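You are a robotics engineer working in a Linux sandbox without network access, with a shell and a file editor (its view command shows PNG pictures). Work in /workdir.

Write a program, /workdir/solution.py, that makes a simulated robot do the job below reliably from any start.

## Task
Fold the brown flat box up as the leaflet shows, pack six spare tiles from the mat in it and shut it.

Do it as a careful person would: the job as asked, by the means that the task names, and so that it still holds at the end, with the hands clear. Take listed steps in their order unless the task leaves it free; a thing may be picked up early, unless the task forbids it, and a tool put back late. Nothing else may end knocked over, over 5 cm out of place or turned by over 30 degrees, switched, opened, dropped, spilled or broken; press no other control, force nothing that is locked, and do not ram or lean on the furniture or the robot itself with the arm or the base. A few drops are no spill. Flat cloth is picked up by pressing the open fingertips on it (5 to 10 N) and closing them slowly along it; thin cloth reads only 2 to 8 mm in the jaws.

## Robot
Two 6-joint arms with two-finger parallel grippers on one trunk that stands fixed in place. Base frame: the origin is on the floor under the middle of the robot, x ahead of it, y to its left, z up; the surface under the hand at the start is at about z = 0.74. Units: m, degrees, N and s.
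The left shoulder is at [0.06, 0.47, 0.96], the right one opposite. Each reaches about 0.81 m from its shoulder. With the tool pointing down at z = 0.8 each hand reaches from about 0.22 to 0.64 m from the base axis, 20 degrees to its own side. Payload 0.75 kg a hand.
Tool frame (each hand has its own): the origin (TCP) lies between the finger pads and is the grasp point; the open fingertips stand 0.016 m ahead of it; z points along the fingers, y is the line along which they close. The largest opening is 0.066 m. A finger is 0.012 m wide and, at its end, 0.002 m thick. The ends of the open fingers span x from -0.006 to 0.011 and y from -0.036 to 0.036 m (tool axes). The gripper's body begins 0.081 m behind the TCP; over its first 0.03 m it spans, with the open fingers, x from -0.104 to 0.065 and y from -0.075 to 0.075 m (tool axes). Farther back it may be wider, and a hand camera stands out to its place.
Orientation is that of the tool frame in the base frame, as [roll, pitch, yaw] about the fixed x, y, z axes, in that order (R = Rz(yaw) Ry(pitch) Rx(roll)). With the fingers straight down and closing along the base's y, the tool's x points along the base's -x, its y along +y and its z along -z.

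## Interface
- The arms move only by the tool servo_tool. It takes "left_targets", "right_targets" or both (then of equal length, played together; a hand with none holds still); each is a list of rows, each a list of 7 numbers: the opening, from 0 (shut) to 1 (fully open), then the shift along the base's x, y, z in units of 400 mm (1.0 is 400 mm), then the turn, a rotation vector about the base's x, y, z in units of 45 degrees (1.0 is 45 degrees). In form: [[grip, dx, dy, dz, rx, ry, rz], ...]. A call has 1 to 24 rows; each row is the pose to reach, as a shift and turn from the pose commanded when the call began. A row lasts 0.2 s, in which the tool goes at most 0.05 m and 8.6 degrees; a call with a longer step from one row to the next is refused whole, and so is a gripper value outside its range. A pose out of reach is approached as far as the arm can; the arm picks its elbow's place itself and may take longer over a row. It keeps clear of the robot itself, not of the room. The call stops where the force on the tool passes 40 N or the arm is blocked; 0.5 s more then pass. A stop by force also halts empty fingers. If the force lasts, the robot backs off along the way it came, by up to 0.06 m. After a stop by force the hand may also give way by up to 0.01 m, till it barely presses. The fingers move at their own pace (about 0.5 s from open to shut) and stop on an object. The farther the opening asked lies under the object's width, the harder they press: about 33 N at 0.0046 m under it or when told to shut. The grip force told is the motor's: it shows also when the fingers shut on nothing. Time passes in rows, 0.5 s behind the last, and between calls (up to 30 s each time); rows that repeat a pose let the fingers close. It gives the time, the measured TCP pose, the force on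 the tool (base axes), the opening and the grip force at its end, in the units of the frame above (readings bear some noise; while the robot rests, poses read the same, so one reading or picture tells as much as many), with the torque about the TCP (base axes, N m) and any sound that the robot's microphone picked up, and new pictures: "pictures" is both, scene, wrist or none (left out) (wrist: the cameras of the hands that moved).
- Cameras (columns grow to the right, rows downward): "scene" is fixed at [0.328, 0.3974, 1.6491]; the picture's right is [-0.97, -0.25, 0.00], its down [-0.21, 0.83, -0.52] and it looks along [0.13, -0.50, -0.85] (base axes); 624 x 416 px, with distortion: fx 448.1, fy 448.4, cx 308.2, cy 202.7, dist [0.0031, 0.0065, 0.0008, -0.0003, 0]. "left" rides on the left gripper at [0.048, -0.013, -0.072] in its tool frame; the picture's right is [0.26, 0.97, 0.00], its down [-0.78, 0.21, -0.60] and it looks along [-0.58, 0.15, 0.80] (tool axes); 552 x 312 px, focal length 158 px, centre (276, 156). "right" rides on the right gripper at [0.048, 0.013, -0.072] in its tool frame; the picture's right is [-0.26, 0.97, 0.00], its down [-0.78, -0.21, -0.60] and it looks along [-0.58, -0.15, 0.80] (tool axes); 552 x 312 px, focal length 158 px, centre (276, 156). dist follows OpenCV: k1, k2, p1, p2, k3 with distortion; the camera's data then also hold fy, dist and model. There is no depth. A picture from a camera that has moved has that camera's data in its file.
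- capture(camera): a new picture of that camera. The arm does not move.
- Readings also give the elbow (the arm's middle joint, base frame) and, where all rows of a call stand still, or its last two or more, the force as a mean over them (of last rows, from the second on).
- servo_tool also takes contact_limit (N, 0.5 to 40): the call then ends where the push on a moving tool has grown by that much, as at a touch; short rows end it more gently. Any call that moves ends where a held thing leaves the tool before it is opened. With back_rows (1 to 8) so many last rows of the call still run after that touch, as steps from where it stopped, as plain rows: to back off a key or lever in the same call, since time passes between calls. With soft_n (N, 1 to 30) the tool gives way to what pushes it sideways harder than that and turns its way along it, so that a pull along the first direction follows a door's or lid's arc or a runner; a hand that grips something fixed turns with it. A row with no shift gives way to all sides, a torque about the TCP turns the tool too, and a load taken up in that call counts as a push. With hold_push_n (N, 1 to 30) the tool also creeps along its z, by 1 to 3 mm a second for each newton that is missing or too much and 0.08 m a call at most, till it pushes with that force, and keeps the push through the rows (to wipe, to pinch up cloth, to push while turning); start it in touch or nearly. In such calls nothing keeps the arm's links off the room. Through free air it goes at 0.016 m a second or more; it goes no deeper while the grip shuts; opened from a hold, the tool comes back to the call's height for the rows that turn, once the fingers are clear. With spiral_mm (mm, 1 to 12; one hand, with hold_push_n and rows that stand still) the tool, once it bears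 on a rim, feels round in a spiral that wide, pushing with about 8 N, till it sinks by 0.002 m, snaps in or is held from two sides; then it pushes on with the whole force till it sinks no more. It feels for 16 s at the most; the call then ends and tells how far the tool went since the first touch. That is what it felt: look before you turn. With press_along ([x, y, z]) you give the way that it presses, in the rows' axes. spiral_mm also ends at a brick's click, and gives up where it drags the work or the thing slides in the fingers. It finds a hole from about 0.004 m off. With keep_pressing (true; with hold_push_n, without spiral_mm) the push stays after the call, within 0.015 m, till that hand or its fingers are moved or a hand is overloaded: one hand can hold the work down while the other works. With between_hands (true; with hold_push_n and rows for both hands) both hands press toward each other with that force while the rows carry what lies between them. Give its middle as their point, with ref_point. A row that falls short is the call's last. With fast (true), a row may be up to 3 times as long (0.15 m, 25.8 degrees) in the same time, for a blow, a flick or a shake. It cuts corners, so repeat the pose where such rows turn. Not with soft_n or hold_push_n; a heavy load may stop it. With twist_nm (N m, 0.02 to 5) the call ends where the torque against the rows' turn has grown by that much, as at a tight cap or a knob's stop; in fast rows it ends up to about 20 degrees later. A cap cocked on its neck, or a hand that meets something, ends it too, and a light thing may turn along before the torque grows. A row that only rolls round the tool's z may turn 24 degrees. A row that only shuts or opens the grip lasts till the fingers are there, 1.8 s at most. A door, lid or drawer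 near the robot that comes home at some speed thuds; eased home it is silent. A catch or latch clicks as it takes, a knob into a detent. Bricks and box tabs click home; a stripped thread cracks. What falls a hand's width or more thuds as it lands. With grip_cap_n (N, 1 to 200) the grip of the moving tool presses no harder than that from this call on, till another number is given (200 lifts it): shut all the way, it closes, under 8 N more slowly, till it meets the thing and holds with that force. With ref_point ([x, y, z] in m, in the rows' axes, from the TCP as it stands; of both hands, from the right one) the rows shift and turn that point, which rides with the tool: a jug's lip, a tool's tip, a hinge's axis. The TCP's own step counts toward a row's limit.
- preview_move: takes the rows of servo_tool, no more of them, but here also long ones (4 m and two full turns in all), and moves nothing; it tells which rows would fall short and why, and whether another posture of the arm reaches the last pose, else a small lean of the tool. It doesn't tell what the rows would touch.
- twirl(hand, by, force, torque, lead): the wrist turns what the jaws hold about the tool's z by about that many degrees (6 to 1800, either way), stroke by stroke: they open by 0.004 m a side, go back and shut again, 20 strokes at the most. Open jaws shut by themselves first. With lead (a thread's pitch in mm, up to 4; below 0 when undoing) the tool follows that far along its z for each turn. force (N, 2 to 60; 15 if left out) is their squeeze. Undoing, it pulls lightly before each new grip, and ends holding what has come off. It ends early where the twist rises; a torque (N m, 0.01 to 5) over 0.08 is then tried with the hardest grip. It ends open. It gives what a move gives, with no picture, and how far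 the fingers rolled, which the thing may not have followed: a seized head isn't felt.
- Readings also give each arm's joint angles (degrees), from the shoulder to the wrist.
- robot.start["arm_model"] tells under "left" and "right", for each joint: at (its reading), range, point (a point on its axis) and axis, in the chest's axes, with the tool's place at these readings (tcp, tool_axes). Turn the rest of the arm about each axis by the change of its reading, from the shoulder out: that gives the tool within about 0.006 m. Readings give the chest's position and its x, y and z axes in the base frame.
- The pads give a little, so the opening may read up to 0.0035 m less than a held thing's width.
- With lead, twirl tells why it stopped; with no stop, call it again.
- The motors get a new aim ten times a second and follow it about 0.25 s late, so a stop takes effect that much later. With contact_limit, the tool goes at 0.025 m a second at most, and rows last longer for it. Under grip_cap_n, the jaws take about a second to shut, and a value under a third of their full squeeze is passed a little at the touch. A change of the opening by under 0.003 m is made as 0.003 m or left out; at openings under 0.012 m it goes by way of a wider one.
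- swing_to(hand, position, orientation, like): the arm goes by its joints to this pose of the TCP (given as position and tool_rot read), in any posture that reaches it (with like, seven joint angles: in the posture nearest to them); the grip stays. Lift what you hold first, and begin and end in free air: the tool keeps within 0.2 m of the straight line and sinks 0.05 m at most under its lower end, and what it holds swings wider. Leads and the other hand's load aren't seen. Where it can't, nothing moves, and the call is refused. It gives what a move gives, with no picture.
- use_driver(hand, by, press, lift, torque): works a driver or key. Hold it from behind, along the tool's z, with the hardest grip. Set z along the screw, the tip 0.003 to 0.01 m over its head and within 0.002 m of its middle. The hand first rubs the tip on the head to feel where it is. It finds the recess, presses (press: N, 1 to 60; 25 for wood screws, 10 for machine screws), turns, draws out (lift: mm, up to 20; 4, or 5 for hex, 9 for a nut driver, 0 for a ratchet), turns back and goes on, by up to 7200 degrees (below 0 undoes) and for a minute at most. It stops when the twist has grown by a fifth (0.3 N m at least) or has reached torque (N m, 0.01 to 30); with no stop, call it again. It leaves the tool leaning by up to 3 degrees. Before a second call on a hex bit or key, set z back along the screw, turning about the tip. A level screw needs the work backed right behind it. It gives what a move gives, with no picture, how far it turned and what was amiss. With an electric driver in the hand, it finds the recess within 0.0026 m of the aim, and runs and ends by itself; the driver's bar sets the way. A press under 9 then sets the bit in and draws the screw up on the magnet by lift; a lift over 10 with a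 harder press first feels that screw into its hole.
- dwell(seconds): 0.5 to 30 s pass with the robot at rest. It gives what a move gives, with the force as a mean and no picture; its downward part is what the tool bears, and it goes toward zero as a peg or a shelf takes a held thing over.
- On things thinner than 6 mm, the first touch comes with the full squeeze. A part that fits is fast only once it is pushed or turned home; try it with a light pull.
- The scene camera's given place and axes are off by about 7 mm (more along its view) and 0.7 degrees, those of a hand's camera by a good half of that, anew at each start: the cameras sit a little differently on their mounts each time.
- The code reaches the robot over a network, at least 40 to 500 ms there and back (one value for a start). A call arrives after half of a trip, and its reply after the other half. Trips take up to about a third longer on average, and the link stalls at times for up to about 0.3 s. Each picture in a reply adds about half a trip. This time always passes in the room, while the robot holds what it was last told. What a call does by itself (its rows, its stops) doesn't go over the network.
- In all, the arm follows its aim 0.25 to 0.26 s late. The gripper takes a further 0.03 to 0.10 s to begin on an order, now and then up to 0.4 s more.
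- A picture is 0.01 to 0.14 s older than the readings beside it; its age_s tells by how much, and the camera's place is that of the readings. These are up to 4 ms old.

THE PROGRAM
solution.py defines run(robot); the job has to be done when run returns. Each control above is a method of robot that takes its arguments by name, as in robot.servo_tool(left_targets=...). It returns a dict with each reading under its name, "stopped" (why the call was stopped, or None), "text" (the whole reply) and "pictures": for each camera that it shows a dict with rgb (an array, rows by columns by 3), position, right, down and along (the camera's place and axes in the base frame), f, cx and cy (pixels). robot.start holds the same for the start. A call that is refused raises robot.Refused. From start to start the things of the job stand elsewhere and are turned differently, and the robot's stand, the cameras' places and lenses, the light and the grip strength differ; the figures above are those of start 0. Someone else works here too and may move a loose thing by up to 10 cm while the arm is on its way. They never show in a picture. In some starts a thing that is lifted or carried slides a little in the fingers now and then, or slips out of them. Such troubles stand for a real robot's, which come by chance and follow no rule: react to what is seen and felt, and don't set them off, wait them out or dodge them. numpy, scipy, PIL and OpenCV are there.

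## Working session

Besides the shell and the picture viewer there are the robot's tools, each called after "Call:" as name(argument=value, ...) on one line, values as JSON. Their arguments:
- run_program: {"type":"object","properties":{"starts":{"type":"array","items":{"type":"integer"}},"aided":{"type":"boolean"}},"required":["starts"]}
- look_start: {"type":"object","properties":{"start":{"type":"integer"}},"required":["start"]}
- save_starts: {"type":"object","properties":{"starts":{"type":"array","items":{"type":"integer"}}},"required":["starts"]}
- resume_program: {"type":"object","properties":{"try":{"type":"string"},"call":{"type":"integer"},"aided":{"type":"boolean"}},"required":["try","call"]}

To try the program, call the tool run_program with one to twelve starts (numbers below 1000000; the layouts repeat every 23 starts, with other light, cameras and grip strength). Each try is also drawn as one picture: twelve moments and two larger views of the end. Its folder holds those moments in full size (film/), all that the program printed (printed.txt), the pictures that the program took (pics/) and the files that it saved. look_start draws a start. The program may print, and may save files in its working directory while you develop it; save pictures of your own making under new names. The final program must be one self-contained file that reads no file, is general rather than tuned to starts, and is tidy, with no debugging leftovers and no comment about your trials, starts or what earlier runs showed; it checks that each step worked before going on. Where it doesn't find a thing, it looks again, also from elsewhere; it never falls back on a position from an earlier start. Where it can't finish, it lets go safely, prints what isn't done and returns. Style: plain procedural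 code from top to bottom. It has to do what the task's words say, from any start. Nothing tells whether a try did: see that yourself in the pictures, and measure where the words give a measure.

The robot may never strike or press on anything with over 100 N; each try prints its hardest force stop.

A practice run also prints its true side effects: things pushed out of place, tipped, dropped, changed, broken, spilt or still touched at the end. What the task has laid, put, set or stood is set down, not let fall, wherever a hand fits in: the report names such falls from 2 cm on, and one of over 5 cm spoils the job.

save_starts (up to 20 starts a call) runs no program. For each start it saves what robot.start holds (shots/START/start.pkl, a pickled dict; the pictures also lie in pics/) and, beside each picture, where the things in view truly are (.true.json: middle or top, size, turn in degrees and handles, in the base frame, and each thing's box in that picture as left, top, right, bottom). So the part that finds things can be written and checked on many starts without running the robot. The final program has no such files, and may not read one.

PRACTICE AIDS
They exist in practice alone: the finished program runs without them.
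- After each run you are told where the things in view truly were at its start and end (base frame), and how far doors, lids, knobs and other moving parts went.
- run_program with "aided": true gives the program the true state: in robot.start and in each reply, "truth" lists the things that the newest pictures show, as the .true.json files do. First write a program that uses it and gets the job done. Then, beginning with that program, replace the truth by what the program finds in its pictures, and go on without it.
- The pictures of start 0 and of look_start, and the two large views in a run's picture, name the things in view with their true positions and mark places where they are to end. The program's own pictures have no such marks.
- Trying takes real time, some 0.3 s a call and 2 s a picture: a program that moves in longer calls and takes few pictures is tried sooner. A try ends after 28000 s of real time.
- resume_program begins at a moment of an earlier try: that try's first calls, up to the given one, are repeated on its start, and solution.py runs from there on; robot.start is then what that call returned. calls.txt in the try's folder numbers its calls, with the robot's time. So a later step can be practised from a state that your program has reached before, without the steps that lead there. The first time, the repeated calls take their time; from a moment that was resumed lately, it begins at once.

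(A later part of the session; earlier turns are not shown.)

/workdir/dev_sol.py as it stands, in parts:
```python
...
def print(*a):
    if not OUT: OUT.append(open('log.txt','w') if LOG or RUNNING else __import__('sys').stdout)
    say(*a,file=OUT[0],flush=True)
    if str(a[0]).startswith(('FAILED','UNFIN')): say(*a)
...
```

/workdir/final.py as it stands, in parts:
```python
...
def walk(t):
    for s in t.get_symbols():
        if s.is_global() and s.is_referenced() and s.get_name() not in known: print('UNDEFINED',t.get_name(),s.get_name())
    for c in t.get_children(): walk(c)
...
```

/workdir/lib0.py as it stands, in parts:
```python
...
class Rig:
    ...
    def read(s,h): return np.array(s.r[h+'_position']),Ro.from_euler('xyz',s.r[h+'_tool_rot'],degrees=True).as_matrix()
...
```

```bash
cd /workdir; grep -n "#" solution.py | grep -v "^.*# -----" ; grep -n -i "trial\b\|earlier\|start 0\|run 1\|print(" solution.py; awk 'length>120' solution.py | wc -l; python3 - <<'EOF'
import ast,re
src=open('solution.py').read(); t=ast.parse(src)
names=[n.name for n in t.body if isinstance(n,(ast.FunctionDef,ast.ClassDef))]
for n in t.body:
    if isinstance(n,ast.Assign):
        for x in ast.walk(n.targets[0]):
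            if isinstance(x,ast.Name): names.append(x.id)
print([n for n in names if len(re.findall(r'\b%s\b'%n,src))<2])
EOF
sed -n 330,700p solution.py
```

```text
45:# name: parent, hinge point, hinge axis, outline on the flat blank. The box's y points to its lid.
46:# 'fear' and 'bear' are a side's front and back ear; R and L are right and left.
296:# How far the tool trails its command: per joint by friction, by the hand's weight and by chance, then a fixed offset.
1169:# A crease springs back whole from a bend of up to ELASTIC, and keeps this share of what goes beyond.
1340:# Strokes of the left hand: keys of (x, z, axis, opening) for the lower fingertip in the hinge's frame.
1515:# A tile that stands on edge or leans looks about this narrow from above, and is gripped as if it lay this high.
1517:# Places in the box: x, y, and whether the fingers close along the box's x there.
1901:    # A lid that has been folded before gives way before the back wall is upright.
1966:# The shapes in which the back wall and the lid may come to rest.
581:    _, rig.state, rig.cov = max(trials, key=lambda trial: trial[0], default=(0, *before))
2121:            print('Not done: %s (%s).' % (', '.join(name for name, *_ in STEPS[index:]), amiss))
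0
['run']
    return frame(T[:3, 3] + step[:3], turn(step[3:6]) @ T[:3, :3])


def forward(arm, q):
    """The tool's pose, the Jacobian (per radian) and the joints' places."""
    R, t, points, axes = np.eye(3), np.zeros(3), [], []
    for point, axis, spin in zip(arm.points, arm.axes, turn(arm.axes * (q - arm.at)[:, None])):
        points.append(R @ point + t)
        axes.append(R @ axis)
        t, R = t + R @ (point - spin @ point), R @ spin
    T = frame(t, R) @ arm.tool
    points, axes = np.array(points), np.array(axes)
    return T, np.vstack([np.cross(axes, T[:3, 3] - points).T, axes.T]), points


def inverse(arm, T, q, rounds=25):
    """Joint angles near q for this pose, and by how many mm they miss it."""
    weight = np.array([1, 1, 1, 200, 200, 200.0])
    for _ in range(rounds):
        now, J, _ = forward(arm, q)
        miss = difference(T, now) * [1, 1, 1, *np.radians(weight[3:])]
        if np.abs(miss).max() < 0.01:
            break
        J = J * weight[:, None]
        step = np.linalg.solve(J.T @ J + 10 * np.eye(6), J.T @ miss)
        q = np.clip(q + np.degrees(step * min(1, 0.5 / np.abs(step).max())), *arm.limits.T)
    return q, np.linalg.norm(miss)


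def posture(arm, T):
    """Elbow-up joint angles for this pose, and by how many mm they miss it."""
    reach = T[:3, 3] - 190 * T[:3, 2] - arm.points[1]
    swing = np.degrees(np.arctan2(-np.sign(arm.points[1][1]) * reach[1], reach[0]))
    best = None
    for roll in (0, 120, -120):
        q, miss = inverse(arm, T, np.array([swing, 35, 90, 0, 55, roll]), 40)
        miss += max(0, abs(q[3]) - 120)
        if best is None or miss < best[1]:
            best = q, miss
        if miss < 0.1:
            break
    return best


def read_pose(reply, hand):
    return frame(np.array(reply[hand + '_position']) / MM,
                 Rotation.from_euler('xyz', reply[hand + '_tool_rot'], degrees=True).as_matrix())


def take_reply(rig, reply):
    """Notes the readings. What is known of play and friction fades as the joints move."""
    rig.reply = reply
    rig.clicks += str(reply.get('heard')).count('click')
    for hand, arm in rig.arms.items():
        arm.read = read_pose(reply, hand)
        q = inverse(arm, arm.read, np.array(reply[hand + '_joint angles'])[JOINTS], 3)[0]
        change = q - getattr(arm, 'q', q)
        arm.q, arm.change, arm.gap = q, change, reply[hand + '_finger_gap'] / MM
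        arm.force = np.array(reply[hand + '_force'])
        kept = np.exp(-np.linalg.norm(change * [1, 1, 1, 1, 1, 0.5]) / 25)
        drift(rig.state, rig.cov, SLOT[hand, 'play'], kept, PLAY)
        drift(arm.trail, arm.trail_cov, CHANCE, kept, TRAIL_SPREAD[CHANCE])


def true_joints(rig, hand, state=None):
    state = rig.state if state is None else state
    return rig.arms[hand].q + state[SLOT[hand, 'joints']] + state[SLOT[hand, 'play']]


def true_pose(rig, hand, state=None):
    return forward(rig.arms[hand], true_joints(rig, hand, state))[0]


# ---------------------------------------------------------------- what is known about the box and the robot's errors
FOLDS = NAMES[1:]
UNKNOWN = 30.0
PLAY = np.array([0.12, 0.15, 0.15, 0.3, 0.35, 0.3])
SLOT = {'box': np.arange(6), 'folds': 6 + np.arange(len(FOLDS))}
for _key in [(_h, _k) for _h in HANDS for _k in ('joints', 'play', 'mount')] + [('scene', 'mount')]:
    SLOT[_key] = max(_v.max() for _v in SLOT.values()) + 1 + np.arange(6)
SLOT.update({_n: 6 + _i for _i, _n in enumerate(FOLDS)})


def drift(state, cov, slot, kept, spread):
    """Keeps this share of an estimate, and lets its uncertainty go toward this spread."""
    state[slot] *= kept
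    cov[slot] *= kept
    cov[:, slot] *= kept
    cov[slot, slot] += (1 - kept ** 2) * np.square(spread)


def believe(rig, name, value, spread):
    drift(rig.state, rig.cov, SLOT[name], 0.0, spread)
    rig.state[SLOT[name]] = value


def unsure(rig, name):
    """Whether a panel's angle, or that of one that carries it, is too loosely known to look for its lines."""
    return name != 'base' and (rig.cov[SLOT[name], SLOT[name]] >= UNKNOWN ** 2 - 1 or unsure(rig, PANELS[name][0]))


def doubt(rig, name, spread):
    rig.cov[SLOT[name], SLOT[name]] += np.square(spread)


def box_pose(rig, state=None):
    b = (rig.state if state is None else state)[SLOT['box']]
    return frame(b[:3], turn([b[3], b[4], 0]) @ turn([0, 0, b[5]]))


def fold_angles(rig):
    return dict(zip(FOLDS, rig.state[SLOT['folds']]))


def set_up(robot):
    """The rig: models of both arms, and the filter with all that is known about the box and the robot."""
    start = robot.start
    size = SLOT['scene', 'mount'][-1] + 1
    rig = SimpleNamespace(robot=robot, arms={}, state=np.zeros(size), cov=np.zeros((size, size)), mounts={},
                          carrying=False, clicks=0, packed=[], fixes=0, shapes=[{}], leeway=0, mat=0)
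    chest = given_frame(start['chest position'], start['chest axes'])
    for hand in HANDS:
        model = start['arm_model'][hand]
        axes = np.array(model['axis'])[JOINTS] @ chest[:3, :3].T
        rig.arms[hand] = SimpleNamespace(
            at=np.array(model['at'])[JOINTS], limits=np.array(model['range'])[JOINTS],
            points=apply(chest, np.array(model['point'])[JOINTS] / MM),
            axes=axes / np.linalg.norm(axes, axis=1)[:, None],
            tool=chest @ given_frame(model['tcp'], model['tool_axes']),
            command=read_pose(start, hand), grip=min(FULL_GAP, start[hand + '_finger_gap'] / MM), view=None,
            lag=np.zeros(6), trail=np.array(TRAIL[hand], float), trail_cov=np.diag(TRAIL_SPREAD ** 2))
        believe(rig, (hand, 'joints'), 0, [0.6, 0.6, 0.6, 2, 2, 2.5])
        believe(rig, (hand, 'play'), 0, PLAY)
        believe(rig, (hand, 'mount'), 0, [3.5, 3.5, 3.5, 0.3, 0.3, 0.3])
        rig.mounts[hand] = np.linalg.inv(read_pose(start, hand)) @ camera_frame(start['pictures'][hand])
    rig.mounts['scene'] = camera_frame(start['pictures']['scene'])
    believe(rig, ('scene', 'mount'), 0, [7, 7, 12, 0.6, 0.6, 0.6])
    believe(rig, 'folds', 0, 0.01)
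    believe(rig, 'box', [*WORK[:2], TABLE, 0, 0, 0], 0.01)
    take_reply(rig, start)
    for arm in rig.arms.values():
        arm.aim = arm.q
    return rig


def camera_pose(rig, camera, state=None):
    state = rig.state if state is None else state
    mount = moved(rig.mounts[camera], state[SLOT[camera, 'mount']])
    return mount if camera == 'scene' else true_pose(rig, camera, state) @ mount


def update(rig, H, x, spread):
    """Take in that H @ state has turned out to be off by x, with this remaining covariance."""
    before = H @ rig.cov @ H.T + 1e-9 * np.eye(len(H))
    gain = np.linalg.solve(before, H @ rig.cov).T
    rig.state += gain @ x
    rig.cov -= gain @ (before - spread) @ gain.T
    rig.cov = (rig.cov + rig.cov.T) / 2


def finger_outline(gap):
    """Points on the outline of the fingers' ends as a hand camera sees them, and the outline's way there."""
    back = np.linspace(2, 26, 9)[:, None]
    edges = [([7.54, gap / 2 + 2.66, 16.2] + back * [0.21, 0.4, -1], [0.21, 0.4, -1]),
             ([-1.91, gap / 2, 16.2] + back * [-0.35, 0.09, -1], [0.35, -0.09, 1]),
             (np.linspace([0, gap / 2, 16.2], [5.5, gap / 2, 16.2], 4), [1, 0, 0])]
    points = np.vstack([p for p, _ in edges])
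    ways = np.vstack([np.tile(w, (len(p), 1)) for p, w in edges])
    return np.vstack([points, points * [1, -1, 1]]), np.vstack([ways, ways * [-1, 1, -1]])


def sample(image, pixels):
    grid = pixels.astype(np.float32).reshape(len(pixels), -1, 2)
    return cv2.remap(image, grid, None, cv2.INTER_LINEAR).reshape(pixels.shape[:-1] + image.shape[2:])


def see_fingers(rig, hand, picture):
    """Finds how the hand camera sits, from the outline of the open fingers."""
    slot = SLOT[hand, 'mount']
    points, ways = finger_outline(rig.arms[hand].gap)
    pixels = lambda x, p=points: project(picture, apply(np.linalg.inv(moved(rig.mounts[hand], rig.state[slot] + x)), p))
    along = pixels(0, points + ways) - pixels(0)
    inward = along[:, ::-1] * [-1, 1] / np.linalg.norm(along, axis=1)[:, None]
    grey = cv2.GaussianBlur(picture['rgb'].astype(np.float32).mean(2), (0, 0), 0.7)
    soft = cv2.GaussianBlur(np.log(grey + 10), (0, 0), 1.3)
    shifts = np.stack(np.meshgrid(np.arange(-25, 26), np.arange(-25, 26)), -1).reshape(-1, 1, 2)
    guesses = [pixels(np.r_[rig.mounts[hand][:3, 2] * d, 0, 0, 0]) + shifts for d in range(-12, 13, 3)]
    values = [np.minimum(sample(soft, g - 2 * inward) - sample(soft, g + 2 * inward), 0.7).mean(1) for g in guesses]
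    level, shift = np.unravel_index(np.argmax(values), np.shape(values))
    if values[level][shift] < 0.3:
        return False
    guess, x = guesses[level][shift], np.zeros(6)
    prior = np.linalg.inv(rig.cov[np.ix_(slot, slot)])
    offsets = np.arange(-5, 5.1, 0.25)
    for first in (True, False, False):
        slope = -np.gradient(sample(grey, guess[:, None] + inward[:, None] * offsets[:, None]), axis=1)
        peak = np.maximum(slope - 0.5 * slope.max(1, keepdims=True), 0)
        edge = guess + inward * ((peak * offsets).sum(1) / (peak.sum(1) + 1e-9))[:, None]
        clear = slope.max(1) > 3
        for k in range(6):
            miss = ((edge - pixels(x)) * inward).sum(1)
            J = np.array([((pixels(x + 0.01 * e) - pixels(x)) * inward).sum(1) / 0.01 for e in np.eye(6)]).T
            weight = clear / 0.4 ** 2 / (1 if first and k == 0 else 1 + (miss / 0.5) ** 2)
            spread = np.linalg.inv(prior + (J.T * weight) @ J)
            x = x + spread @ ((J.T * weight) @ miss - prior @ x)
        guess = pixels(x)
    if (clear & (np.abs(miss) < 0.6)).mean() < 0.7:
        return False
    update(rig, np.eye(len(rig.state))[slot], x, spread)
    return True


def see_box(rig, camera, picture, least, tested):
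    """Fits the box's pose and fold angles to a picture.
    Returns how much of the picture that explains, or None if it does not suit.
    The lines of tested panels have to be sharp to count, as a shadow's edge may pass for one."""
    seen_from = lambda state: np.linalg.inv(box_pose(rig, state)) @ camera_pose(rig, camera, state)
    eye = seen_from(rig.state)
    panels = [name for name in NAMES if not unsure(rig, name)]
    loose = [name for name in panels[1:] if rig.cov[SLOT[name], SLOT[name]] > 0.05]
    H = np.zeros((6 + len(loose), len(rig.state)))
    own = [SLOT[camera, part] for part in (('mount',) if camera == 'scene' else ('joints', 'play', 'mount'))]
    for k in np.concatenate([SLOT['box']] + own):
        H[:6, k] = difference(seen_from(rig.state + 0.01 * np.eye(len(rig.state))[k]), eye) / 0.01
    for row, name in enumerate(loose):
        H[6 + row, SLOT[name]] = 1
    angles = fold_angles(rig)

    def model(x):
        return np.linalg.inv(moved(eye, x[:6])), {**angles, **{name: angles[name] + d for name, d in zip(loose, x[6:])}}

    if 'prepared' not in picture:
        picture['prepared'] = prepare(picture)
    fit = fit_lines(picture, picture['prepared'], model, panels, H @ rig.cov @ H.T + 1e-6 * np.eye(len(H)))
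    if fit is None or fit['used'] < 8 or fit['quality'] < least - rig.leeway:
        return None
    update(rig, H, fit['x'], fit['spread'])
    return np.nansum(fit['hit'] - least + 0.2 - 0.4 * np.isin(NAMES, tested)[fit['index']])


def best_of(rig, guesses, pictures, least=0.5, tested=()):
    """Tries each guess, a dict of what to believe, on the pictures and keeps the one that explains most.
    Returns all that suit, as (merit, state, covariance)."""
    before, trials = (rig.state, rig.cov), []
    for guess in guesses:
        rig.state, rig.cov = before[0].copy(), before[1].copy()
        for name, belief in guess.items():
            believe(rig, name, *belief)
        merit = sum(see_box(rig, camera, picture, least, tested) or 0 for camera, picture in pictures.items())
        if merit:
            trials.append((merit, rig.state, rig.cov))
    _, rig.state, rig.cov = max(trials, key=lambda trial: trial[0], default=(0, *before))
    return trials


def from_above(rig, camera, picture, image, xs, ys, height):
    """The image laid on a level grid: rows go along x, columns along y."""
    X, Y = np.meshgrid(xs, ys, indexing='ij')
    local = apply(np.linalg.inv(camera_pose(rig, camera)), np.dstack([X, Y, np.full(X.shape, TABLE + height)]))
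    pixels = np.where(local[..., 2:] > 20, np.clip(project(picture, local), -9, 9999), -9)
    return cv2.remap(image, pixels.astype(np.float32), None, cv2.INTER_LINEAR)


def detail(values, valid, fine, coarse):
    """What is left of an image between two blurs."""
    sharp, soft = (cv2.GaussianBlur(values * valid, (0, 0), sigma) / (cv2.GaussianBlur(valid, (0, 0), sigma) + 1e-6)
                   for sigma in (fine, coarse))
    return (sharp - soft) * valid


def likely_spots(rig, camera, picture, middle, reach, yaws, step=2.5, count=3):
    """Where the box may be, as (x, y, yaw): its shape and lines are matched to the picture laid on the table."""
    half = int(340 / step)
    xs, ys = (c + step * np.arange(-int(reach / step) - half, int(reach / step) + half + 1) for c in middle)
    top = from_above(rig, camera, picture, prepare(picture), xs, ys, THICK)
    valid = (top[..., 3] > 0.99).astype(np.float32)
    warm = np.clip(detail(top[..., 0] - top[..., 2], valid, 1, 7) / 0.05, -1, 1)
    dark = np.clip(-detail(top[..., :3].mean(2), valid, 0.8, 2.5) / 0.025, -1, 1)
    eye, scores = camera_pose(rig, camera)[:3, 3] - [*middle, TABLE + THICK], []
    for yaw in yaws:
        shape, lines = np.zeros((2, 2 * half + 1, 2 * half + 1), np.float32)
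        for name, T in panel_frames(fold_angles(rig)).items():
            corners = apply(frame(axes=turn([0, 0, yaw])) @ T, np.pad(PANELS[name][3], ((0, 0), (0, 1))))
            shadow = eye[:2] + (corners - eye)[:, :2] * eye[2] / (eye[2] - corners[:, 2:])
            outline = np.rint(shadow[:, ::-1] / step + half).astype(np.int32)
            cv2.fillPoly(shape, [outline], 1)
            cv2.polylines(lines, [outline], True, 1)
        everywhere = np.ones_like(shape)
        scores.append(cv2.matchTemplate(warm, detail(shape, everywhere, 1, 7), cv2.TM_CCORR)
                      + 3 * cv2.matchTemplate(dark, detail(lines, everywhere, 1.2, 3.5), cv2.TM_CCORR))
    scores, spots = np.array(scores), []
    for _ in range(count):
        k, i, j = np.unravel_index(scores.argmax(), scores.shape)
        spots.append((xs[i + half], ys[j + half], yaws[k]))
        scores[np.abs((yaws - yaws[k] + 180) % 360 - 180) < 8, max(0, i - 6):i + 7, max(0, j - 6):j + 7] = -np.inf
    return spots


def look(rig, camera):
    return rig.robot.capture(camera=camera)['pictures'][camera]


# ---------------------------------------------------------------- motion
def start_afresh(rig, hand):
    """A stop makes the measured pose the commanded one, which changes the fixed offset. Returns the change."""
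    arm = rig.arms[hand]
    change = OFFSET_AFTER_STOP[hand] - arm.trail[OFFSET]
    drift(arm.trail, arm.trail_cov, OFFSET, 0.0, [3, 3, 6, 1, 1, 1])
    arm.trail[OFFSET], arm.command = OFFSET_AFTER_STOP[hand], arm.read
    return np.r_[change[:3], arm.read[:3, :3] @ change[3:]]


def send(rig, rows, **options):
    """Plays rows of (commanded pose, opening in mm) for one or both hands.
    A card that leaves the jaws is no reason to end."""
    while any(rows.values()):
        targets, done = {}, 22
        for hand, steps in rows.items():
            arm = rig.arms[hand]
            targets[hand + '_targets'] = [[float(np.clip(gap / FULL_GAP, 0, 1)),
                                           *(difference(T, arm.command) / [400, 400, 400, 45, 45, 45]).tolist()]
                                          for T, gap in steps[:done]]
            arm.command, arm.grip = steps[:done][-1]
        reply = rig.robot.servo_tool(**targets, **options)
        take_reply(rig, reply)
        if reply['stopped'] and 'left the tool' in reply['stopped'] and not rig.carrying:
            count = len(next(iter(rows.values())))
            done = min(count, int(re.search(r'row (\d+)', reply['stopped']).group(1))) - 1
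            for hand, arm in rig.arms.items():
                steps = rows.get(hand, [(arm.command, arm.grip)] * count)[done:]
                change = start_afresh(rig, hand)
                steps = [(moved(T, change), gap) for T, gap in steps]
                way = difference(steps[0][0], arm.read)
                rows[hand] = [(moved(arm.read, way * part), steps[0][1]) for part in np.linspace(0, 1, 7)[1:-1]] + steps
        elif reply['stopped'] or 'out of reach' in reply['text']:
            for hand in (HANDS if reply['stopped'] else rows):
                start_afresh(rig, hand)
                rig.arms[hand].aim = rig.arms[hand].q
            raise Unfinished('a move was cut short: %s' % (reply['stopped'] or 'out of reach'))
        else:
            rows = {hand: steps[done:] for hand, steps in rows.items()}


def trail_terms(arm, q):
    """The tool's pose, and the matrix that takes the arm's trail to how far its command has to lie ahead."""
    T, J, points = forward(arm, q)
    weight = (np.cross(apply(T, (0, 0, -110)) - points, (0, 0, -0.01)) * J[3:].T).sum(1)
    J[:3] = np.radians(J[:3])
    offset = np.eye(6)
    offset[3:, 3:] = T[:3, :3]
    return T, np.hstack([J * arm.lag, J * weight, J, offset])


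def bent(T, J, force, at):
    """How far the command has to lie beyond the tool for it to push with this force at this point of it."""
    torque = np.degrees(J[:3]).T @ force + J[3:].T @ np.cross(T[:3, :3] @ at, force)
    return J @ np.degrees(torque * MM / STIFFNESS)


def learn_trail(arm):
    """After a move through free air: learns from how far the tool came to rest off its command."""
    T, H = trail_terms(arm, arm.q)
    J = H[:, CHANCE]
    noise = 0.05 + np.where(arm.change * arm.lag > 0.1, 0, 0.25 * arm.trail[:6])
    gain = np.linalg.solve(H @ arm.trail_cov @ H.T + (J * noise ** 2) @ J.T + 0.01 * np.eye(6), H @ arm.trail_cov).T
    arm.trail = arm.trail + gain @ (difference(arm.command, T) - H @ arm.trail)
    arm.trail_cov = arm.trail_cov - gain @ H @ arm.trail_cov + np.diag(np.isin(np.arange(24), CHANCE) * 0.04 ** 2)
    arm.aim = arm.q


def play(rig, paths, rest=0, push={}, **options):
```

Call:
run_program(starts=[600,601,603,604,605,606,607,608,609,610,611,633])

```text
start 600: the program ran to its end; ended at 1739 s after 993 calls; force stops 1, the hardest at 40 N; side effects: none; picture: runs/107_start600/film.png
truly, at the start (base frame, m): brown flat box middle [0.391, -0.255, 0.741], turned -108.0 degrees; spare tile middle [0.404, 0.017, 0.757], turned 145.0 degrees; brown flat box inside top [0.393, -0.256, 0.743], turned -108.0 degrees; spare tile middle [0.333, 0.062, 0.757], turned 143.0 degrees; spare tile middle [0.379, 0.134, 0.757], turned 155.0 degrees; spare tile middle [0.45, 0.088, 0.757], turned 150.0 degrees; spare tile middle [0.495, 0.16, 0.757], turned 152.0 degrees; spare tile middle [0.424, 0.205, 0.757], turned 142.0 degrees; mat middle [0.414, 0.111, 0.744], turned 148.0 degrees; brown flat box left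 front ear middle [0.337, -0.108, 0.741], turned to -0.0 degrees (shut 90.0, open 0.0); brown flat box front wall middle [0.3, -0.225, 0.741], turned to -0.0 degrees (shut 90.0, open 0.0); brown flat box wall top middle [0.277, -0.217, 0.741], turned to -0.0 degrees (shut 90.0, open 0.0); brown flat box inner wall middle [0.253, -0.209, 0.741], turned to -0.0 degrees (shut 90.0, open 0.0); brown flat box left side middle [0.43, -0.138, 0.741], turned to 0.0 degrees (shut 90.0, open 0.0); brown flat box right front ear middle [0.26, -0.341, 0.741], turned to -0.0 degrees (shut 90.0, open 0.0); brown flat box right side middle [0.352, -0.372, 0.741], turned to 0.0 degrees (shut 90.0, open 0.0)
truly, at the end (base frame, m): brown flat box inside top [0.345, -0.171, 0.743], turned -140.0 degrees; brown flat box right lid wing middle [0.271, -0.234, 0.765], turned to 87.4 degrees (shut 90.0, open 0.0); brown flat box right side middle [0.265, -0.235, 0.763], turned to 89.4 degrees (shut 90.0, open 0.0); brown flat box back wall middle [0.391, -0.227, 0.763], turned to 89.9 degrees (shut 90.0, open 0.0); brown flat box lid middle [0.347, -0.174, 0.781], turned to 92.8 degrees (shut 90.0, open 0.0); mat middle [0.414, 0.111, 0.744], turned 148.0 degrees; brown flat box wall top middle [0.299, -0.115, 0.784], turned to 91.7 degrees (shut 90.0, open 0.0); brown flat box lid flap middle [0.303, -0.121, 0.761], turned to 87.3 degrees (shut 90.0, open 0.0); brown flat box inner wall middle [0.301, -0.118, 0.763], turned to 87.4 degrees (shut 90.0, open 0.0); brown flat box front wall middle [0.297, -0.112, 0.763], turned to 89.3 degrees (shut 90.0, open 0.0); brown flat box left side middle [0.422, -0.105, 0.763], turned to 89.4 degrees (shut 90.0, open 0.0)
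truly, parts that move: brown flat box left front ear turns from 90 (shut) to 0 (open) degrees: -0 at the start, -12.4 to 155.9 on the way, 89.5 at the end; brown flat box front wall turns from 90 (shut) to 0 (open) degrees: -0 at the start, -1.4 to 91.1 on the way, 89.3 at the end; brown flat box wall top turns from 90 (shut) to 0 (open) degrees: -0 at the start, -0.2 to 108.3 on the way, 91.7 at the end; brown flat box inner wall turns from 90 (shut) to 0 (open) degrees: -0 at the start, -4.7 to 108.5 on the way, 87.4 at the end; brown flat box left side turns from 90 (shut) to 0 (open) degrees: 0 at the start, 0 to 140.5 on the way, 89.4 at the end; brown flat box right front ear turns from 90 (shut) to 0 (open) degrees: -0 at the start, -16.1 to 157.8 on the way, 89.5 at the end; brown flat box right side turns from 90 (shut) to 0 (open) degrees: 0 at the start, 0 to 142.3 on the way, 89.4 at the end; brown flat box back wall turns from 90 (shut) to 0 (open) degrees: -0 at the start, -0.8 to 90.6 on the way, 89.9 at the end

start 601: the program ran to its end; ended at 1641 s after 1020 calls; force stops 1, the hardest at 40 N; side effects: none; picture: runs/107_start601/film.png
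truly, at the start (base frame, m): brown flat box middle [0.39, -0.268, 0.741], turned -178.0 degrees; spare tile middle [0.467, 0.156, 0.757], turned -43.0 degrees; brown flat box inside top [0.39, -0.27, 0.743], turned -178.0 degrees; spare tile middle [0.296, 0.074, 0.757], turned -34.0 degrees; spare tile middle [0.415, 0.089, 0.757], turned -31.0 degrees; spare tile middle [0.362, 0.023, 0.757], turned -44.0 degrees; spare tile middle [0.349, 0.141, 0.757], turned -36.0 degrees; spare tile middle [0.401, 0.208, 0.757], turned -41.0 degrees; brown flat box wall top middle [0.385, -0.148, 0.741], turned to -0.0 degrees (shut 90.0, open 0.0); brown flat box front wall middle [0.386, -0.173, 0.741], turned to -0.0 degrees (shut 90.0, open 0.0); brown flat box inner wall middle [0.384, -0.124, 0.741], turned to 0.0 degrees (shut 90.0, open 0.0); brown flat box left front ear middle [0.508, -0.165, 0.741], turned to -0.0 degrees (shut 90.0, open 0.0); brown flat box right front ear middle [0.263, -0.176, 0.741], turned to -0.0 degrees (shut 90.0, open 0.0); brown flat box left side middle [0.513, -0.263, 0.741], turned to 0.0 degrees (shut 90.0, open 0.0); brown flat box right side middle [0.267, -0.274, 0.741], turned to 0.0 degrees (shut 90.0, open 0.0); mat middle [0.382, 0.115, 0.744], turned -38.0 degrees
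truly, at the end (base frame, m): brown flat box inside top [0.359, -0.166, 0.743], turned -139.0 degrees; brown flat box right lid wing middle [0.285, -0.231, 0.765], turned to 87.4 degrees (shut 90.0, open 0.0); brown flat box right side middle [0.28, -0.231, 0.763], turned to 89.4 degrees (shut 90.0, open 0.0); brown flat box back wall middle [0.406, -0.221, 0.763], turned to 90.4 degrees (shut 90.0, open 0.0); brown flat box lid middle [0.361, -0.169, 0.781], turned to 92.4 degrees (shut 90.0, open 0.0); mat middle [0.382, 0.115, 0.744], turned -38.0 degrees; brown flat box wall top middle [0.312, -0.111, 0.784], turned to 91.3 degrees (shut 90.0, open 0.0); brown flat box lid flap middle [0.316, -0.116, 0.761], turned to 87.9 degrees (shut 90.0, open 0.0); brown flat box inner wall middle [0.314, -0.114, 0.763], turned to 87.7 degrees (shut 90.0, open 0.0); brown flat box front wall middle [0.309, -0.108, 0.763], turned to 89.3 degrees (shut 90.0, open 0.0); brown flat box left side middle [0.435, -0.099, 0.763], turned to 89.4 degrees (shut 90.0, open 0.0)
truly, parts that move: brown flat box wall top turns from 90 (shut) to 0 (open) degrees: -0 at the start, -0.1 to 103.3 on the way, 91.3 at the end; brown flat box front wall turns from 90 (shut) to 0 (open) degrees: -0 at the start, -2.1 to 92.2 on the way, 89.3 at the end; brown flat box inner wall turns from 90 (shut) to 0 (open) degrees: 0 at the start, -6 to 107.9 on the way, 87.7 at the end; brown flat box left front ear turns from 90 (shut) to 0 (open) degrees: -0 at the start, -8.9 to 155.9 on the way, 89.5 at the end; brown flat box right front ear turns from 90 (shut) to 0 (open) degrees: -0 at the start, -17.2 to 157.6 on the way, 89.5 at the end; brown flat box left side turns from 90 (shut) to 0 (open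) degrees: 0 at the start, 0 to 140.4 on the way, 89.4 at the end; brown flat box right side turns from 90 (shut) to 0 (open) degrees: 0 at the start, 0 to 142.5 on the way, 89.4 at the end; brown flat box back wall turns from 90 (shut) to 0 (open) degrees: -0 at the start, -0.6 to 90.6 on the way, 90.4 at the end

start 603: the program ran to its end; ended at 1732 s after 979 calls; force stops 1, the hardest at 40 N; side effects: none; picture: runs/107_start603/film.png
truly, at the start (base frame, m): brown flat box middle [0.325, -0.078, 0.741], turned -57.0 degrees; spare tile middle [0.483, 0.242, 0.757], turned 96.0 degrees; brown flat box inside top [0.327, -0.077, 0.743], turned -57.0 degrees; spare tile middle [0.398, 0.239, 0.757], turned 94.0 degrees; spare tile middle [0.31, 0.32, 0.757], turned 87.0 degrees; spare tile middle [0.395, 0.323, 0.757], turned 99.0 degrees; spare tile middle [0.313, 0.236, 0.757], turned 89.0 degrees; spare tile middle [0.48, 0.326, 0.757], turned 86.0 degrees; brown flat box left side middle [0.259, 0.026, 0.741], turned to 0.0 degrees (shut 90.0, open 0.0); brown flat box left back ear middle [0.339, 0.077, 0.741], turned to 0.0 degrees (shut 90.0, open 0.0); brown flat box back wall middle [0.406, -0.026, 0.741], turned to -0.0 degrees (shut 90.0, open 0.0); brown flat box left front ear middle [0.177, -0.027, 0.741], turned to -0.0 degrees (shut 90.0, open 0.0); brown flat box front wall middle [0.245, -0.129, 0.741], turned to -0.0 degrees (shut 90.0, open 0.0); brown flat box wall top middle [0.224, -0.143, 0.741], turned to -0.0 degrees (shut 90.0, open 0.0); brown flat box left lid wing middle [0.424, 0.12, 0.741], turned to 0.0 degrees (shut 90.0, open 0.0); brown flat box inner wall middle [0.203, -0.156, 0.741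], turned to 0.0 degrees (shut 90.0, open 0.0)
truly, at the end (base frame, m): brown flat box inside top [0.351, -0.155, 0.743], turned -142.0 degrees; mat middle [0.396, 0.281, 0.744], turned 92.0 degrees; brown flat box right lid wing middle [0.275, -0.217, 0.765], turned to 87.5 degrees (shut 90.0, open 0.0); brown flat box right side middle [0.27, -0.217, 0.763], turned to 89.4 degrees (shut 90.0, open 0.0); brown flat box back wall middle [0.396, -0.212, 0.763], turned to 89.9 degrees (shut 90.0, open 0.0); brown flat box lid middle [0.353, -0.158, 0.781], turned to 92.8 degrees (shut 90.0, open 0.0); brown flat box wall top middle [0.306, -0.098, 0.784], turned to 92.7 degrees (shut 90.0, open 0.0); orange work t-shirt middle [0.511, -0.617, 0.782], its own corners (two of the hem, then the upper outer ends) [[0.52, -0.712, 0.743], [0.494, -0.608, 0.742], [0.643, -0.697, 0.752], [0.453, -0.687, 0.741]], the middle of its top edge [0.544, -0.508, 0.745], 12% lying open; brown flat box lid flap middle [0.311, -0.104, 0.761], turned to 87.3 degrees (shut 90.0, open 0.0); brown flat box inner wall middle [0.309, -0.101, 0.763], turned to 86.3 degrees (shut 90.0, open 0.0); brown flat box front wall middle [0.304, -0.095, 0.763], turned to 89.3 degrees (shut 90.0, open 0.0); brown flat box left side middle [0.43, -0.091, 0.763], turned to 89.4 degrees (shut 90.0, open 0.0)
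truly, parts that move: brown flat box left side turns from 90 (shut) to 0 (open) degrees: 0 at the start, 0 to 140 on the way, 89.4 at the end; brown flat box left back ear turns from 90 (shut) to 0 (open) degrees: 0 at the start, -10.7 to 155.8 on the way, 89.5 at the end; brown flat box back wall turns from 90 (shut) to 0 (open) degrees: -0 at the start, -0.7 to 90.6 on the way, 89.9 at the end; brown flat box left front ear turns from 90 (shut) to 0 (open) degrees: -0 at the start, -10.7 to 155.9 on the way, 89.5 at the end; brown flat box front wall turns from 90 (shut) to 0 (open) degrees: -0 at the start, -1.6 to 91.8 on the way, 89.3 at the end; brown flat box wall top turns from 90 (shut) to 0 (open) degrees: -0 at the start, -0.1 to 108.2 on the way, 92.7 at the end; brown flat box left lid wing turns from 90 (shut) to 0 (open) degrees: 0 at the start, 0 to 111.4 on the way, 87.4 at the end; brown flat box inner wall turns from 90 (shut) to 0 (open) degrees: 0 at the start, -4.9 to 107.5 on the way, 86.3 at the end

start 604: the program ran to its end; ended at 1655 s after 989 calls; force stops 0; side effects: none; picture: runs/107_start604/film.png
truly, at the start (base frame, m): brown flat box middle [0.364, -0.171, 0.741], turned 168.0 degrees; spare tile middle [0.436, 0.248, 0.757], turned 176.0 degrees; brown flat box inside top [0.363, -0.172, 0.743], turned 168.0 degrees; spare tile middle [0.424, 0.164, 0.757], turned 174.0 degrees; spare tile middle [0.341, 0.176, 0.757], turned 179.0 degrees; spare tile middle [0.328, 0.092, 0.757], turned 167.0 degrees; spare tile middle [0.353, 0.26, 0.757], turned 166.0 degrees; spare tile middle [0.411, 0.08, 0.757], turned 169.0 degrees; brown flat box wall top middle [0.388, -0.053, 0.741], turned to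 -0.0 degrees (shut 90.0, open 0.0); brown flat box front wall middle [0.383, -0.077, 0.741], turned to -0.0 degrees (shut 90.0, open 0.0); brown flat box inner wall middle [0.393, -0.029, 0.741], turned to 0.0 degrees (shut 90.0, open 0.0); brown flat box right front ear middle [0.263, -0.05, 0.741], turned to -0.0 degrees (shut 90.0, open 0.0); brown flat box right side middle [0.243, -0.146, 0.741], turned to 0.0 degrees (shut 90.0, open 0.0); brown flat box left front ear middle [0.504, -0.1, 0.741], turned to -0.0 degrees (shut 90.0, open 0.0); mat middle [0.382, 0.17, 0.744], turned 172.0 degrees; brown flat box left side middle [0.484, -0.195, 0.741], turned to 0.0 degrees (shut 90.0, open 0.0)
truly, at the end (base frame, m): brown flat box inside top [0.35, -0.167, 0.743], turned -139.0 degrees; brown flat box right lid wing middle [0.277, -0.232, 0.765], turned to 87.4 degrees (shut 90.0, open 0.0); brown flat box right side middle [0.272, -0.232, 0.763], turned to 89.4 degrees (shut 90.0, open 0.0); mat middle [0.382, 0.17, 0.744], turned 172.0 degrees; brown flat box back wall middle [0.397, -0.222, 0.763], turned to 90.4 degrees (shut 90.0, open 0.0); brown flat box lid middle [0.352, -0.169, 0.781], turned to 92.3 degrees (shut 90.0, open 0.0); brown flat box wall top middle [0.303, -0.112, 0.785], turned to 90.6 degrees (shut 90.0, open 0.0); brown flat box lid flap middle [0.308, -0.117, 0.761], turned to 87.9 degrees (shut 90.0, open 0.0); brown flat box inner wall middle [0.305, -0.115, 0.763], turned to 88.5 degrees (shut 90.0, open 0.0); brown flat box front wall middle [0.301, -0.109, 0.763], turned to 89.3 degrees (shut 90.0, open 0.0); brown flat box left side middle [0.426, -0.1, 0.763], turned to 89.4 degrees (shut 90.0, open 0.0)
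truly, parts that move: brown flat box wall top turns from 90 (shut) to 0 (open) degrees: -0 at the start, -0.2 to 106.2 on the way, 90.6 at the end; brown flat box front wall turns from 90 (shut) to 0 (open) degrees: -0 at the start, -0.5 to 92.1 on the way, 89.3 at the end; brown flat box inner wall turns from 90 (shut) to 0 (open) degrees: 0 at the start, -4.4 to 108.3 on the way, 88.5 at the end; brown flat box right front ear turns from 90 (shut) to 0 (open) degrees: -0 at the start, -13.2 to 159 on the way, 89.5 at the end; brown flat box right side turns from 90 (shut) to 0 (open) degrees: 0 at the start, 0 to 140.8 on the way, 89.4 at the end; brown flat box left front ear turns from 90 (shut) to 0 (open) degrees: -0 at the start, -12.3 to 156 on the way, 89.5 at the end; brown flat box left side turns from 90 (shut) to 0 (open) degrees: 0 at the start, 0 to 140.5 on the way, 89.4 at the end; brown flat box back wall turns from 90 (shut) to 0 (open) degrees: -0 at the start, -0.3 to 90.6 on the way, 90.4 at the end

start 605: the program ran to its end; ended at 2152 s after 1104 calls; force stops 3, the hardest at 46 N; side effects: none; picture: runs/107_start605/film.png
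truly, at the start (base frame, m): brown flat box middle [0.306, -0.036, 0.741], turned -108.0 degrees; spare tile middle [0.461, 0.399, 0.757], turned 107.0 degrees; brown flat box inside top [0.307, -0.037, 0.743], turned -108.0 degrees; spare tile middle [0.383, 0.366, 0.757], turned 120.0 degrees; spare tile middle [0.416, 0.288, 0.757], turned 115.0 degrees; spare tile middle [0.494, 0.321, 0.757], turned 117.0 degrees; spare tile middle [0.304, 0.332, 0.757], turned 108.0 degrees; spare tile middle [0.337, 0.255, 0.757], turned 110.0 degrees; brown flat box left side middle [0.343, 0.081, 0.741], turned to 0.0 degrees (shut 90.0, open 0.0); brown flat box front wall middle [0.214, -0.007, 0.741], turned to -0.0 degrees (shut 90.0, open 0.0); brown flat box left front ear middle [0.25, 0.111, 0.741], turned to -0.0 degrees (shut 90.0, open 0.0); brown flat box wall top middle [0.191, 0.0, 0.741], turned to -0.0 degrees (shut 90.0, open 0.0); brown flat box inner wall middle [0.167, 0.008, 0.741], turned to -0.0 degrees (shut 90.0, open 0.0); brown flat box left back ear middle [0.434, 0.052, 0.741], turned to 0.0 degrees (shut 90.0, open 0.0); brown flat box back wall middle [0.397, -0.065, 0.741], turned to -0.0 degrees (shut 90.0, open 0.0); brown flat box right side middle [0.268, -0.154, 0.741], turned to 0.0 degrees (shut 90.0, open 0.0)
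truly, at the end (base frame, m): brown flat box inside top [0.344, -0.168, 0.743], turned -142.0 degrees; brown flat box right lid wing middle [0.267, -0.229, 0.765], turned to 87.4 degrees (shut 90.0, open 0.0); brown flat box right side middle [0.262, -0.229, 0.763], turned to 89.4 degrees (shut 90.0, open 0.0); mat middle [0.399, 0.327, 0.744], turned 113.0 degrees; brown flat box back wall middle [0.388, -0.225, 0.763], turned to 90.4 degrees (shut 90.0, open 0.0); brown flat box lid middle [0.346, -0.171, 0.781], turned to 92.3 degrees (shut 90.0, open 0.0); brown flat box wall top middle [0.299, -0.111, 0.784], turned to 92.4 degrees (shut 90.0, open 0.0); orange work t-shirt middle [0.511, -0.617, 0.782], its own corners (two of the hem, then the upper outer ends) [[0.52, -0.712, 0.743], [0.494, -0.608, 0.742], [0.643, -0.697, 0.752], [0.453, -0.687, 0.741]], the middle of its top edge [0.544, -0.508, 0.745], 12% lying open; brown flat box lid flap middle [0.304, -0.116, 0.761], turned to 88.0 degrees (shut 90.0, open 0.0); brown flat box inner wall middle [0.302, -0.114, 0.763], turned to 86.6 degrees (shut 90.0, open 0.0); brown flat box front wall middle [0.297, -0.108, 0.763], turned to 89.3 degrees (shut 90.0, open 0.0); brown flat box left side middle [0.423, -0.105, 0.763], turned to 89.9 degrees (shut 90.0, open 0.0)
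truly, parts that move: brown flat box left side turns from 90 (shut) to 0 (open) degrees: 0 at the start, 0 to 137 on the way, 89.9 at the end; brown flat box front wall turns from 90 (shut) to 0 (open) degrees: -0 at the start, -1.6 to 90.4 on the way, 89.3 at the end; brown flat box left front ear turns from 90 (shut) to 0 (open) degrees: -0 at the start, -5.2 to 156.2 on the way, 89.5 at the end; brown flat box wall top turns from 90 (shut) to 0 (open) degrees: -0 at the start, -0.1 to 108.3 on the way, 92.4 at the end; brown flat box inner wall turns from 90 (shut) to 0 (open) degrees: -0 at the start, -4.2 to 108 on the way, 86.6 at the end; brown flat box left back ear turns from 90 (shut) to 0 (open) degrees: 0 at the start, -5.2 to 155.5 on the way, 89.8 at the end; brown flat box back wall turns from 90 (shut) to 0 (open) degrees: -0 at the start, -0.5 to 90.6 on the way, 90.4 at the end; brown flat box right side turns from 90 (shut) to 0 (open) degrees: 0 at the start, 0 to 140 on the way, 89.4 at the end

start 606: the program ran to its end; ended at 1956 s after 1085 calls; force stops 1, the hardest at 47 N; side effects: none; picture: runs/107_start606/film.png
truly, at the start (base frame, m): brown flat box middle [0.433, -0.313, 0.741], turned -142.0 degrees; spare tile middle [0.366, 0.091, 0.757], turned 16.0 degrees; brown flat box inside top [0.435, -0.314, 0.743], turned -142.0 degrees; spare tile middle [0.386, 0.009, 0.757], turned 18.0 degrees; spare tile middle [0.468, 0.029, 0.757], turned 8.0 degrees; spare tile middle [0.428, 0.194, 0.757], turned 9.0 degrees; spare tile middle [0.346, 0.174, 0.757], turned 11.0 degrees; spare tile middle [0.448, 0.111, 0.757], turned 21.0 degrees; brown flat box front wall middle [0.374, -0.237, 0.741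], turned to -0.0 degrees (shut 90.0, open 0.0); brown flat box wall top middle [0.359, -0.218, 0.741], turned to -0.0 degrees (shut 90.0, open 0.0); brown flat box inner wall middle [0.344, -0.199, 0.741], turned to 0.0 degrees (shut 90.0, open 0.0); brown flat box left front ear middle [0.47, -0.16, 0.741], turned to -0.0 degrees (shut 90.0, open 0.0); brown flat box left side middle [0.53, -0.237, 0.741], turned to 0.0 degrees (shut 90.0, open 0.0); brown flat box right front ear middle [0.276, -0.312, 0.741], turned to -0.0 degrees (shut 90.0, open 0.0); brown flat box right side middle [0.337, -0.389, 0.741], turned to 0.0 degrees (shut 90.0, open 0.0); brown flat box back wall middle [0.493, -0.388, 0.741], turned to -0.0 degrees (shut 90.0, open 0.0)
truly, at the end (base frame, m): brown flat box inside top [0.348, -0.167, 0.743], turned -143.0 degrees; brown flat box right lid wing middle [0.272, -0.228, 0.765], turned to 87.5 degrees (shut 90.0, open 0.0); brown flat box right side middle [0.266, -0.228, 0.763], turned to 89.4 degrees (shut 90.0, open 0.0); brown flat box back wall middle [0.392, -0.225, 0.763], turned to 89.8 degrees (shut 90.0, open 0.0); brown flat box lid middle [0.35, -0.17, 0.781], turned to 93.0 degrees (shut 90.0, open 0.0); mat middle [0.407, 0.101, 0.744], turned 14.0 degrees; brown flat box wall top middle [0.304, -0.109, 0.784], turned to 91.8 degrees (shut 90.0, open 0.0); brown flat box lid flap middle [0.309, -0.115, 0.761], turned to 87.1 degrees (shut 90.0, open 0.0); brown flat box inner wall middle [0.306, -0.112, 0.763], turned to 87.3 degrees (shut 90.0, open 0.0); brown flat box front wall middle [0.302, -0.107, 0.763], turned to 89.3 degrees (shut 90.0, open 0.0); brown flat box left side middle [0.428, -0.104, 0.763],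 turned to 89.4 degrees (shut 90.0, open 0.0)
truly, parts that move: brown flat box front wall turns from 90 (shut) to 0 (open) degrees: -0 at the start, -1.1 to 90.7 on the way, 89.3 at the end; brown flat box wall top turns from 90 (shut) to 0 (open) degrees: -0 at the start, -0.1 to 112.8 on the way, 91.8 at the end; brown flat box inner wall turns from 90 (shut) to 0 (open) degrees: 0 at the start, -4.8 to 108.4 on the way, 87.3 at the end; brown flat box left front ear turns from 90 (shut) to 0 (open) degrees: -0 at the start, -10.3 to 156.5 on the way, 89.5 at the end; brown flat box left side turns from 90 (shut) to 0 (open) degrees: 0 at the start, 0 to 139.6 on the way, 89.4 at the end; brown flat box right front ear turns from 90 (shut) to 0 (open) degrees: -0 at the start, -16.1 to 159.1 on the way, 89.5 at the end; brown flat box right side turns from 90 (shut) to 0 (open) degrees: 0 at the start, 0 to 141.8 on the way, 89.4 at the end; brown flat box back wall turns from 90 (shut) to 0 (open) degrees: -0 at the start, -0.6 to 90.6 on the way, 89.8 at the end

start 607: the program ran to its end; ended at 1642 s after 982 calls; force stops 0; side effects: none; picture: runs/107_start607/film.png
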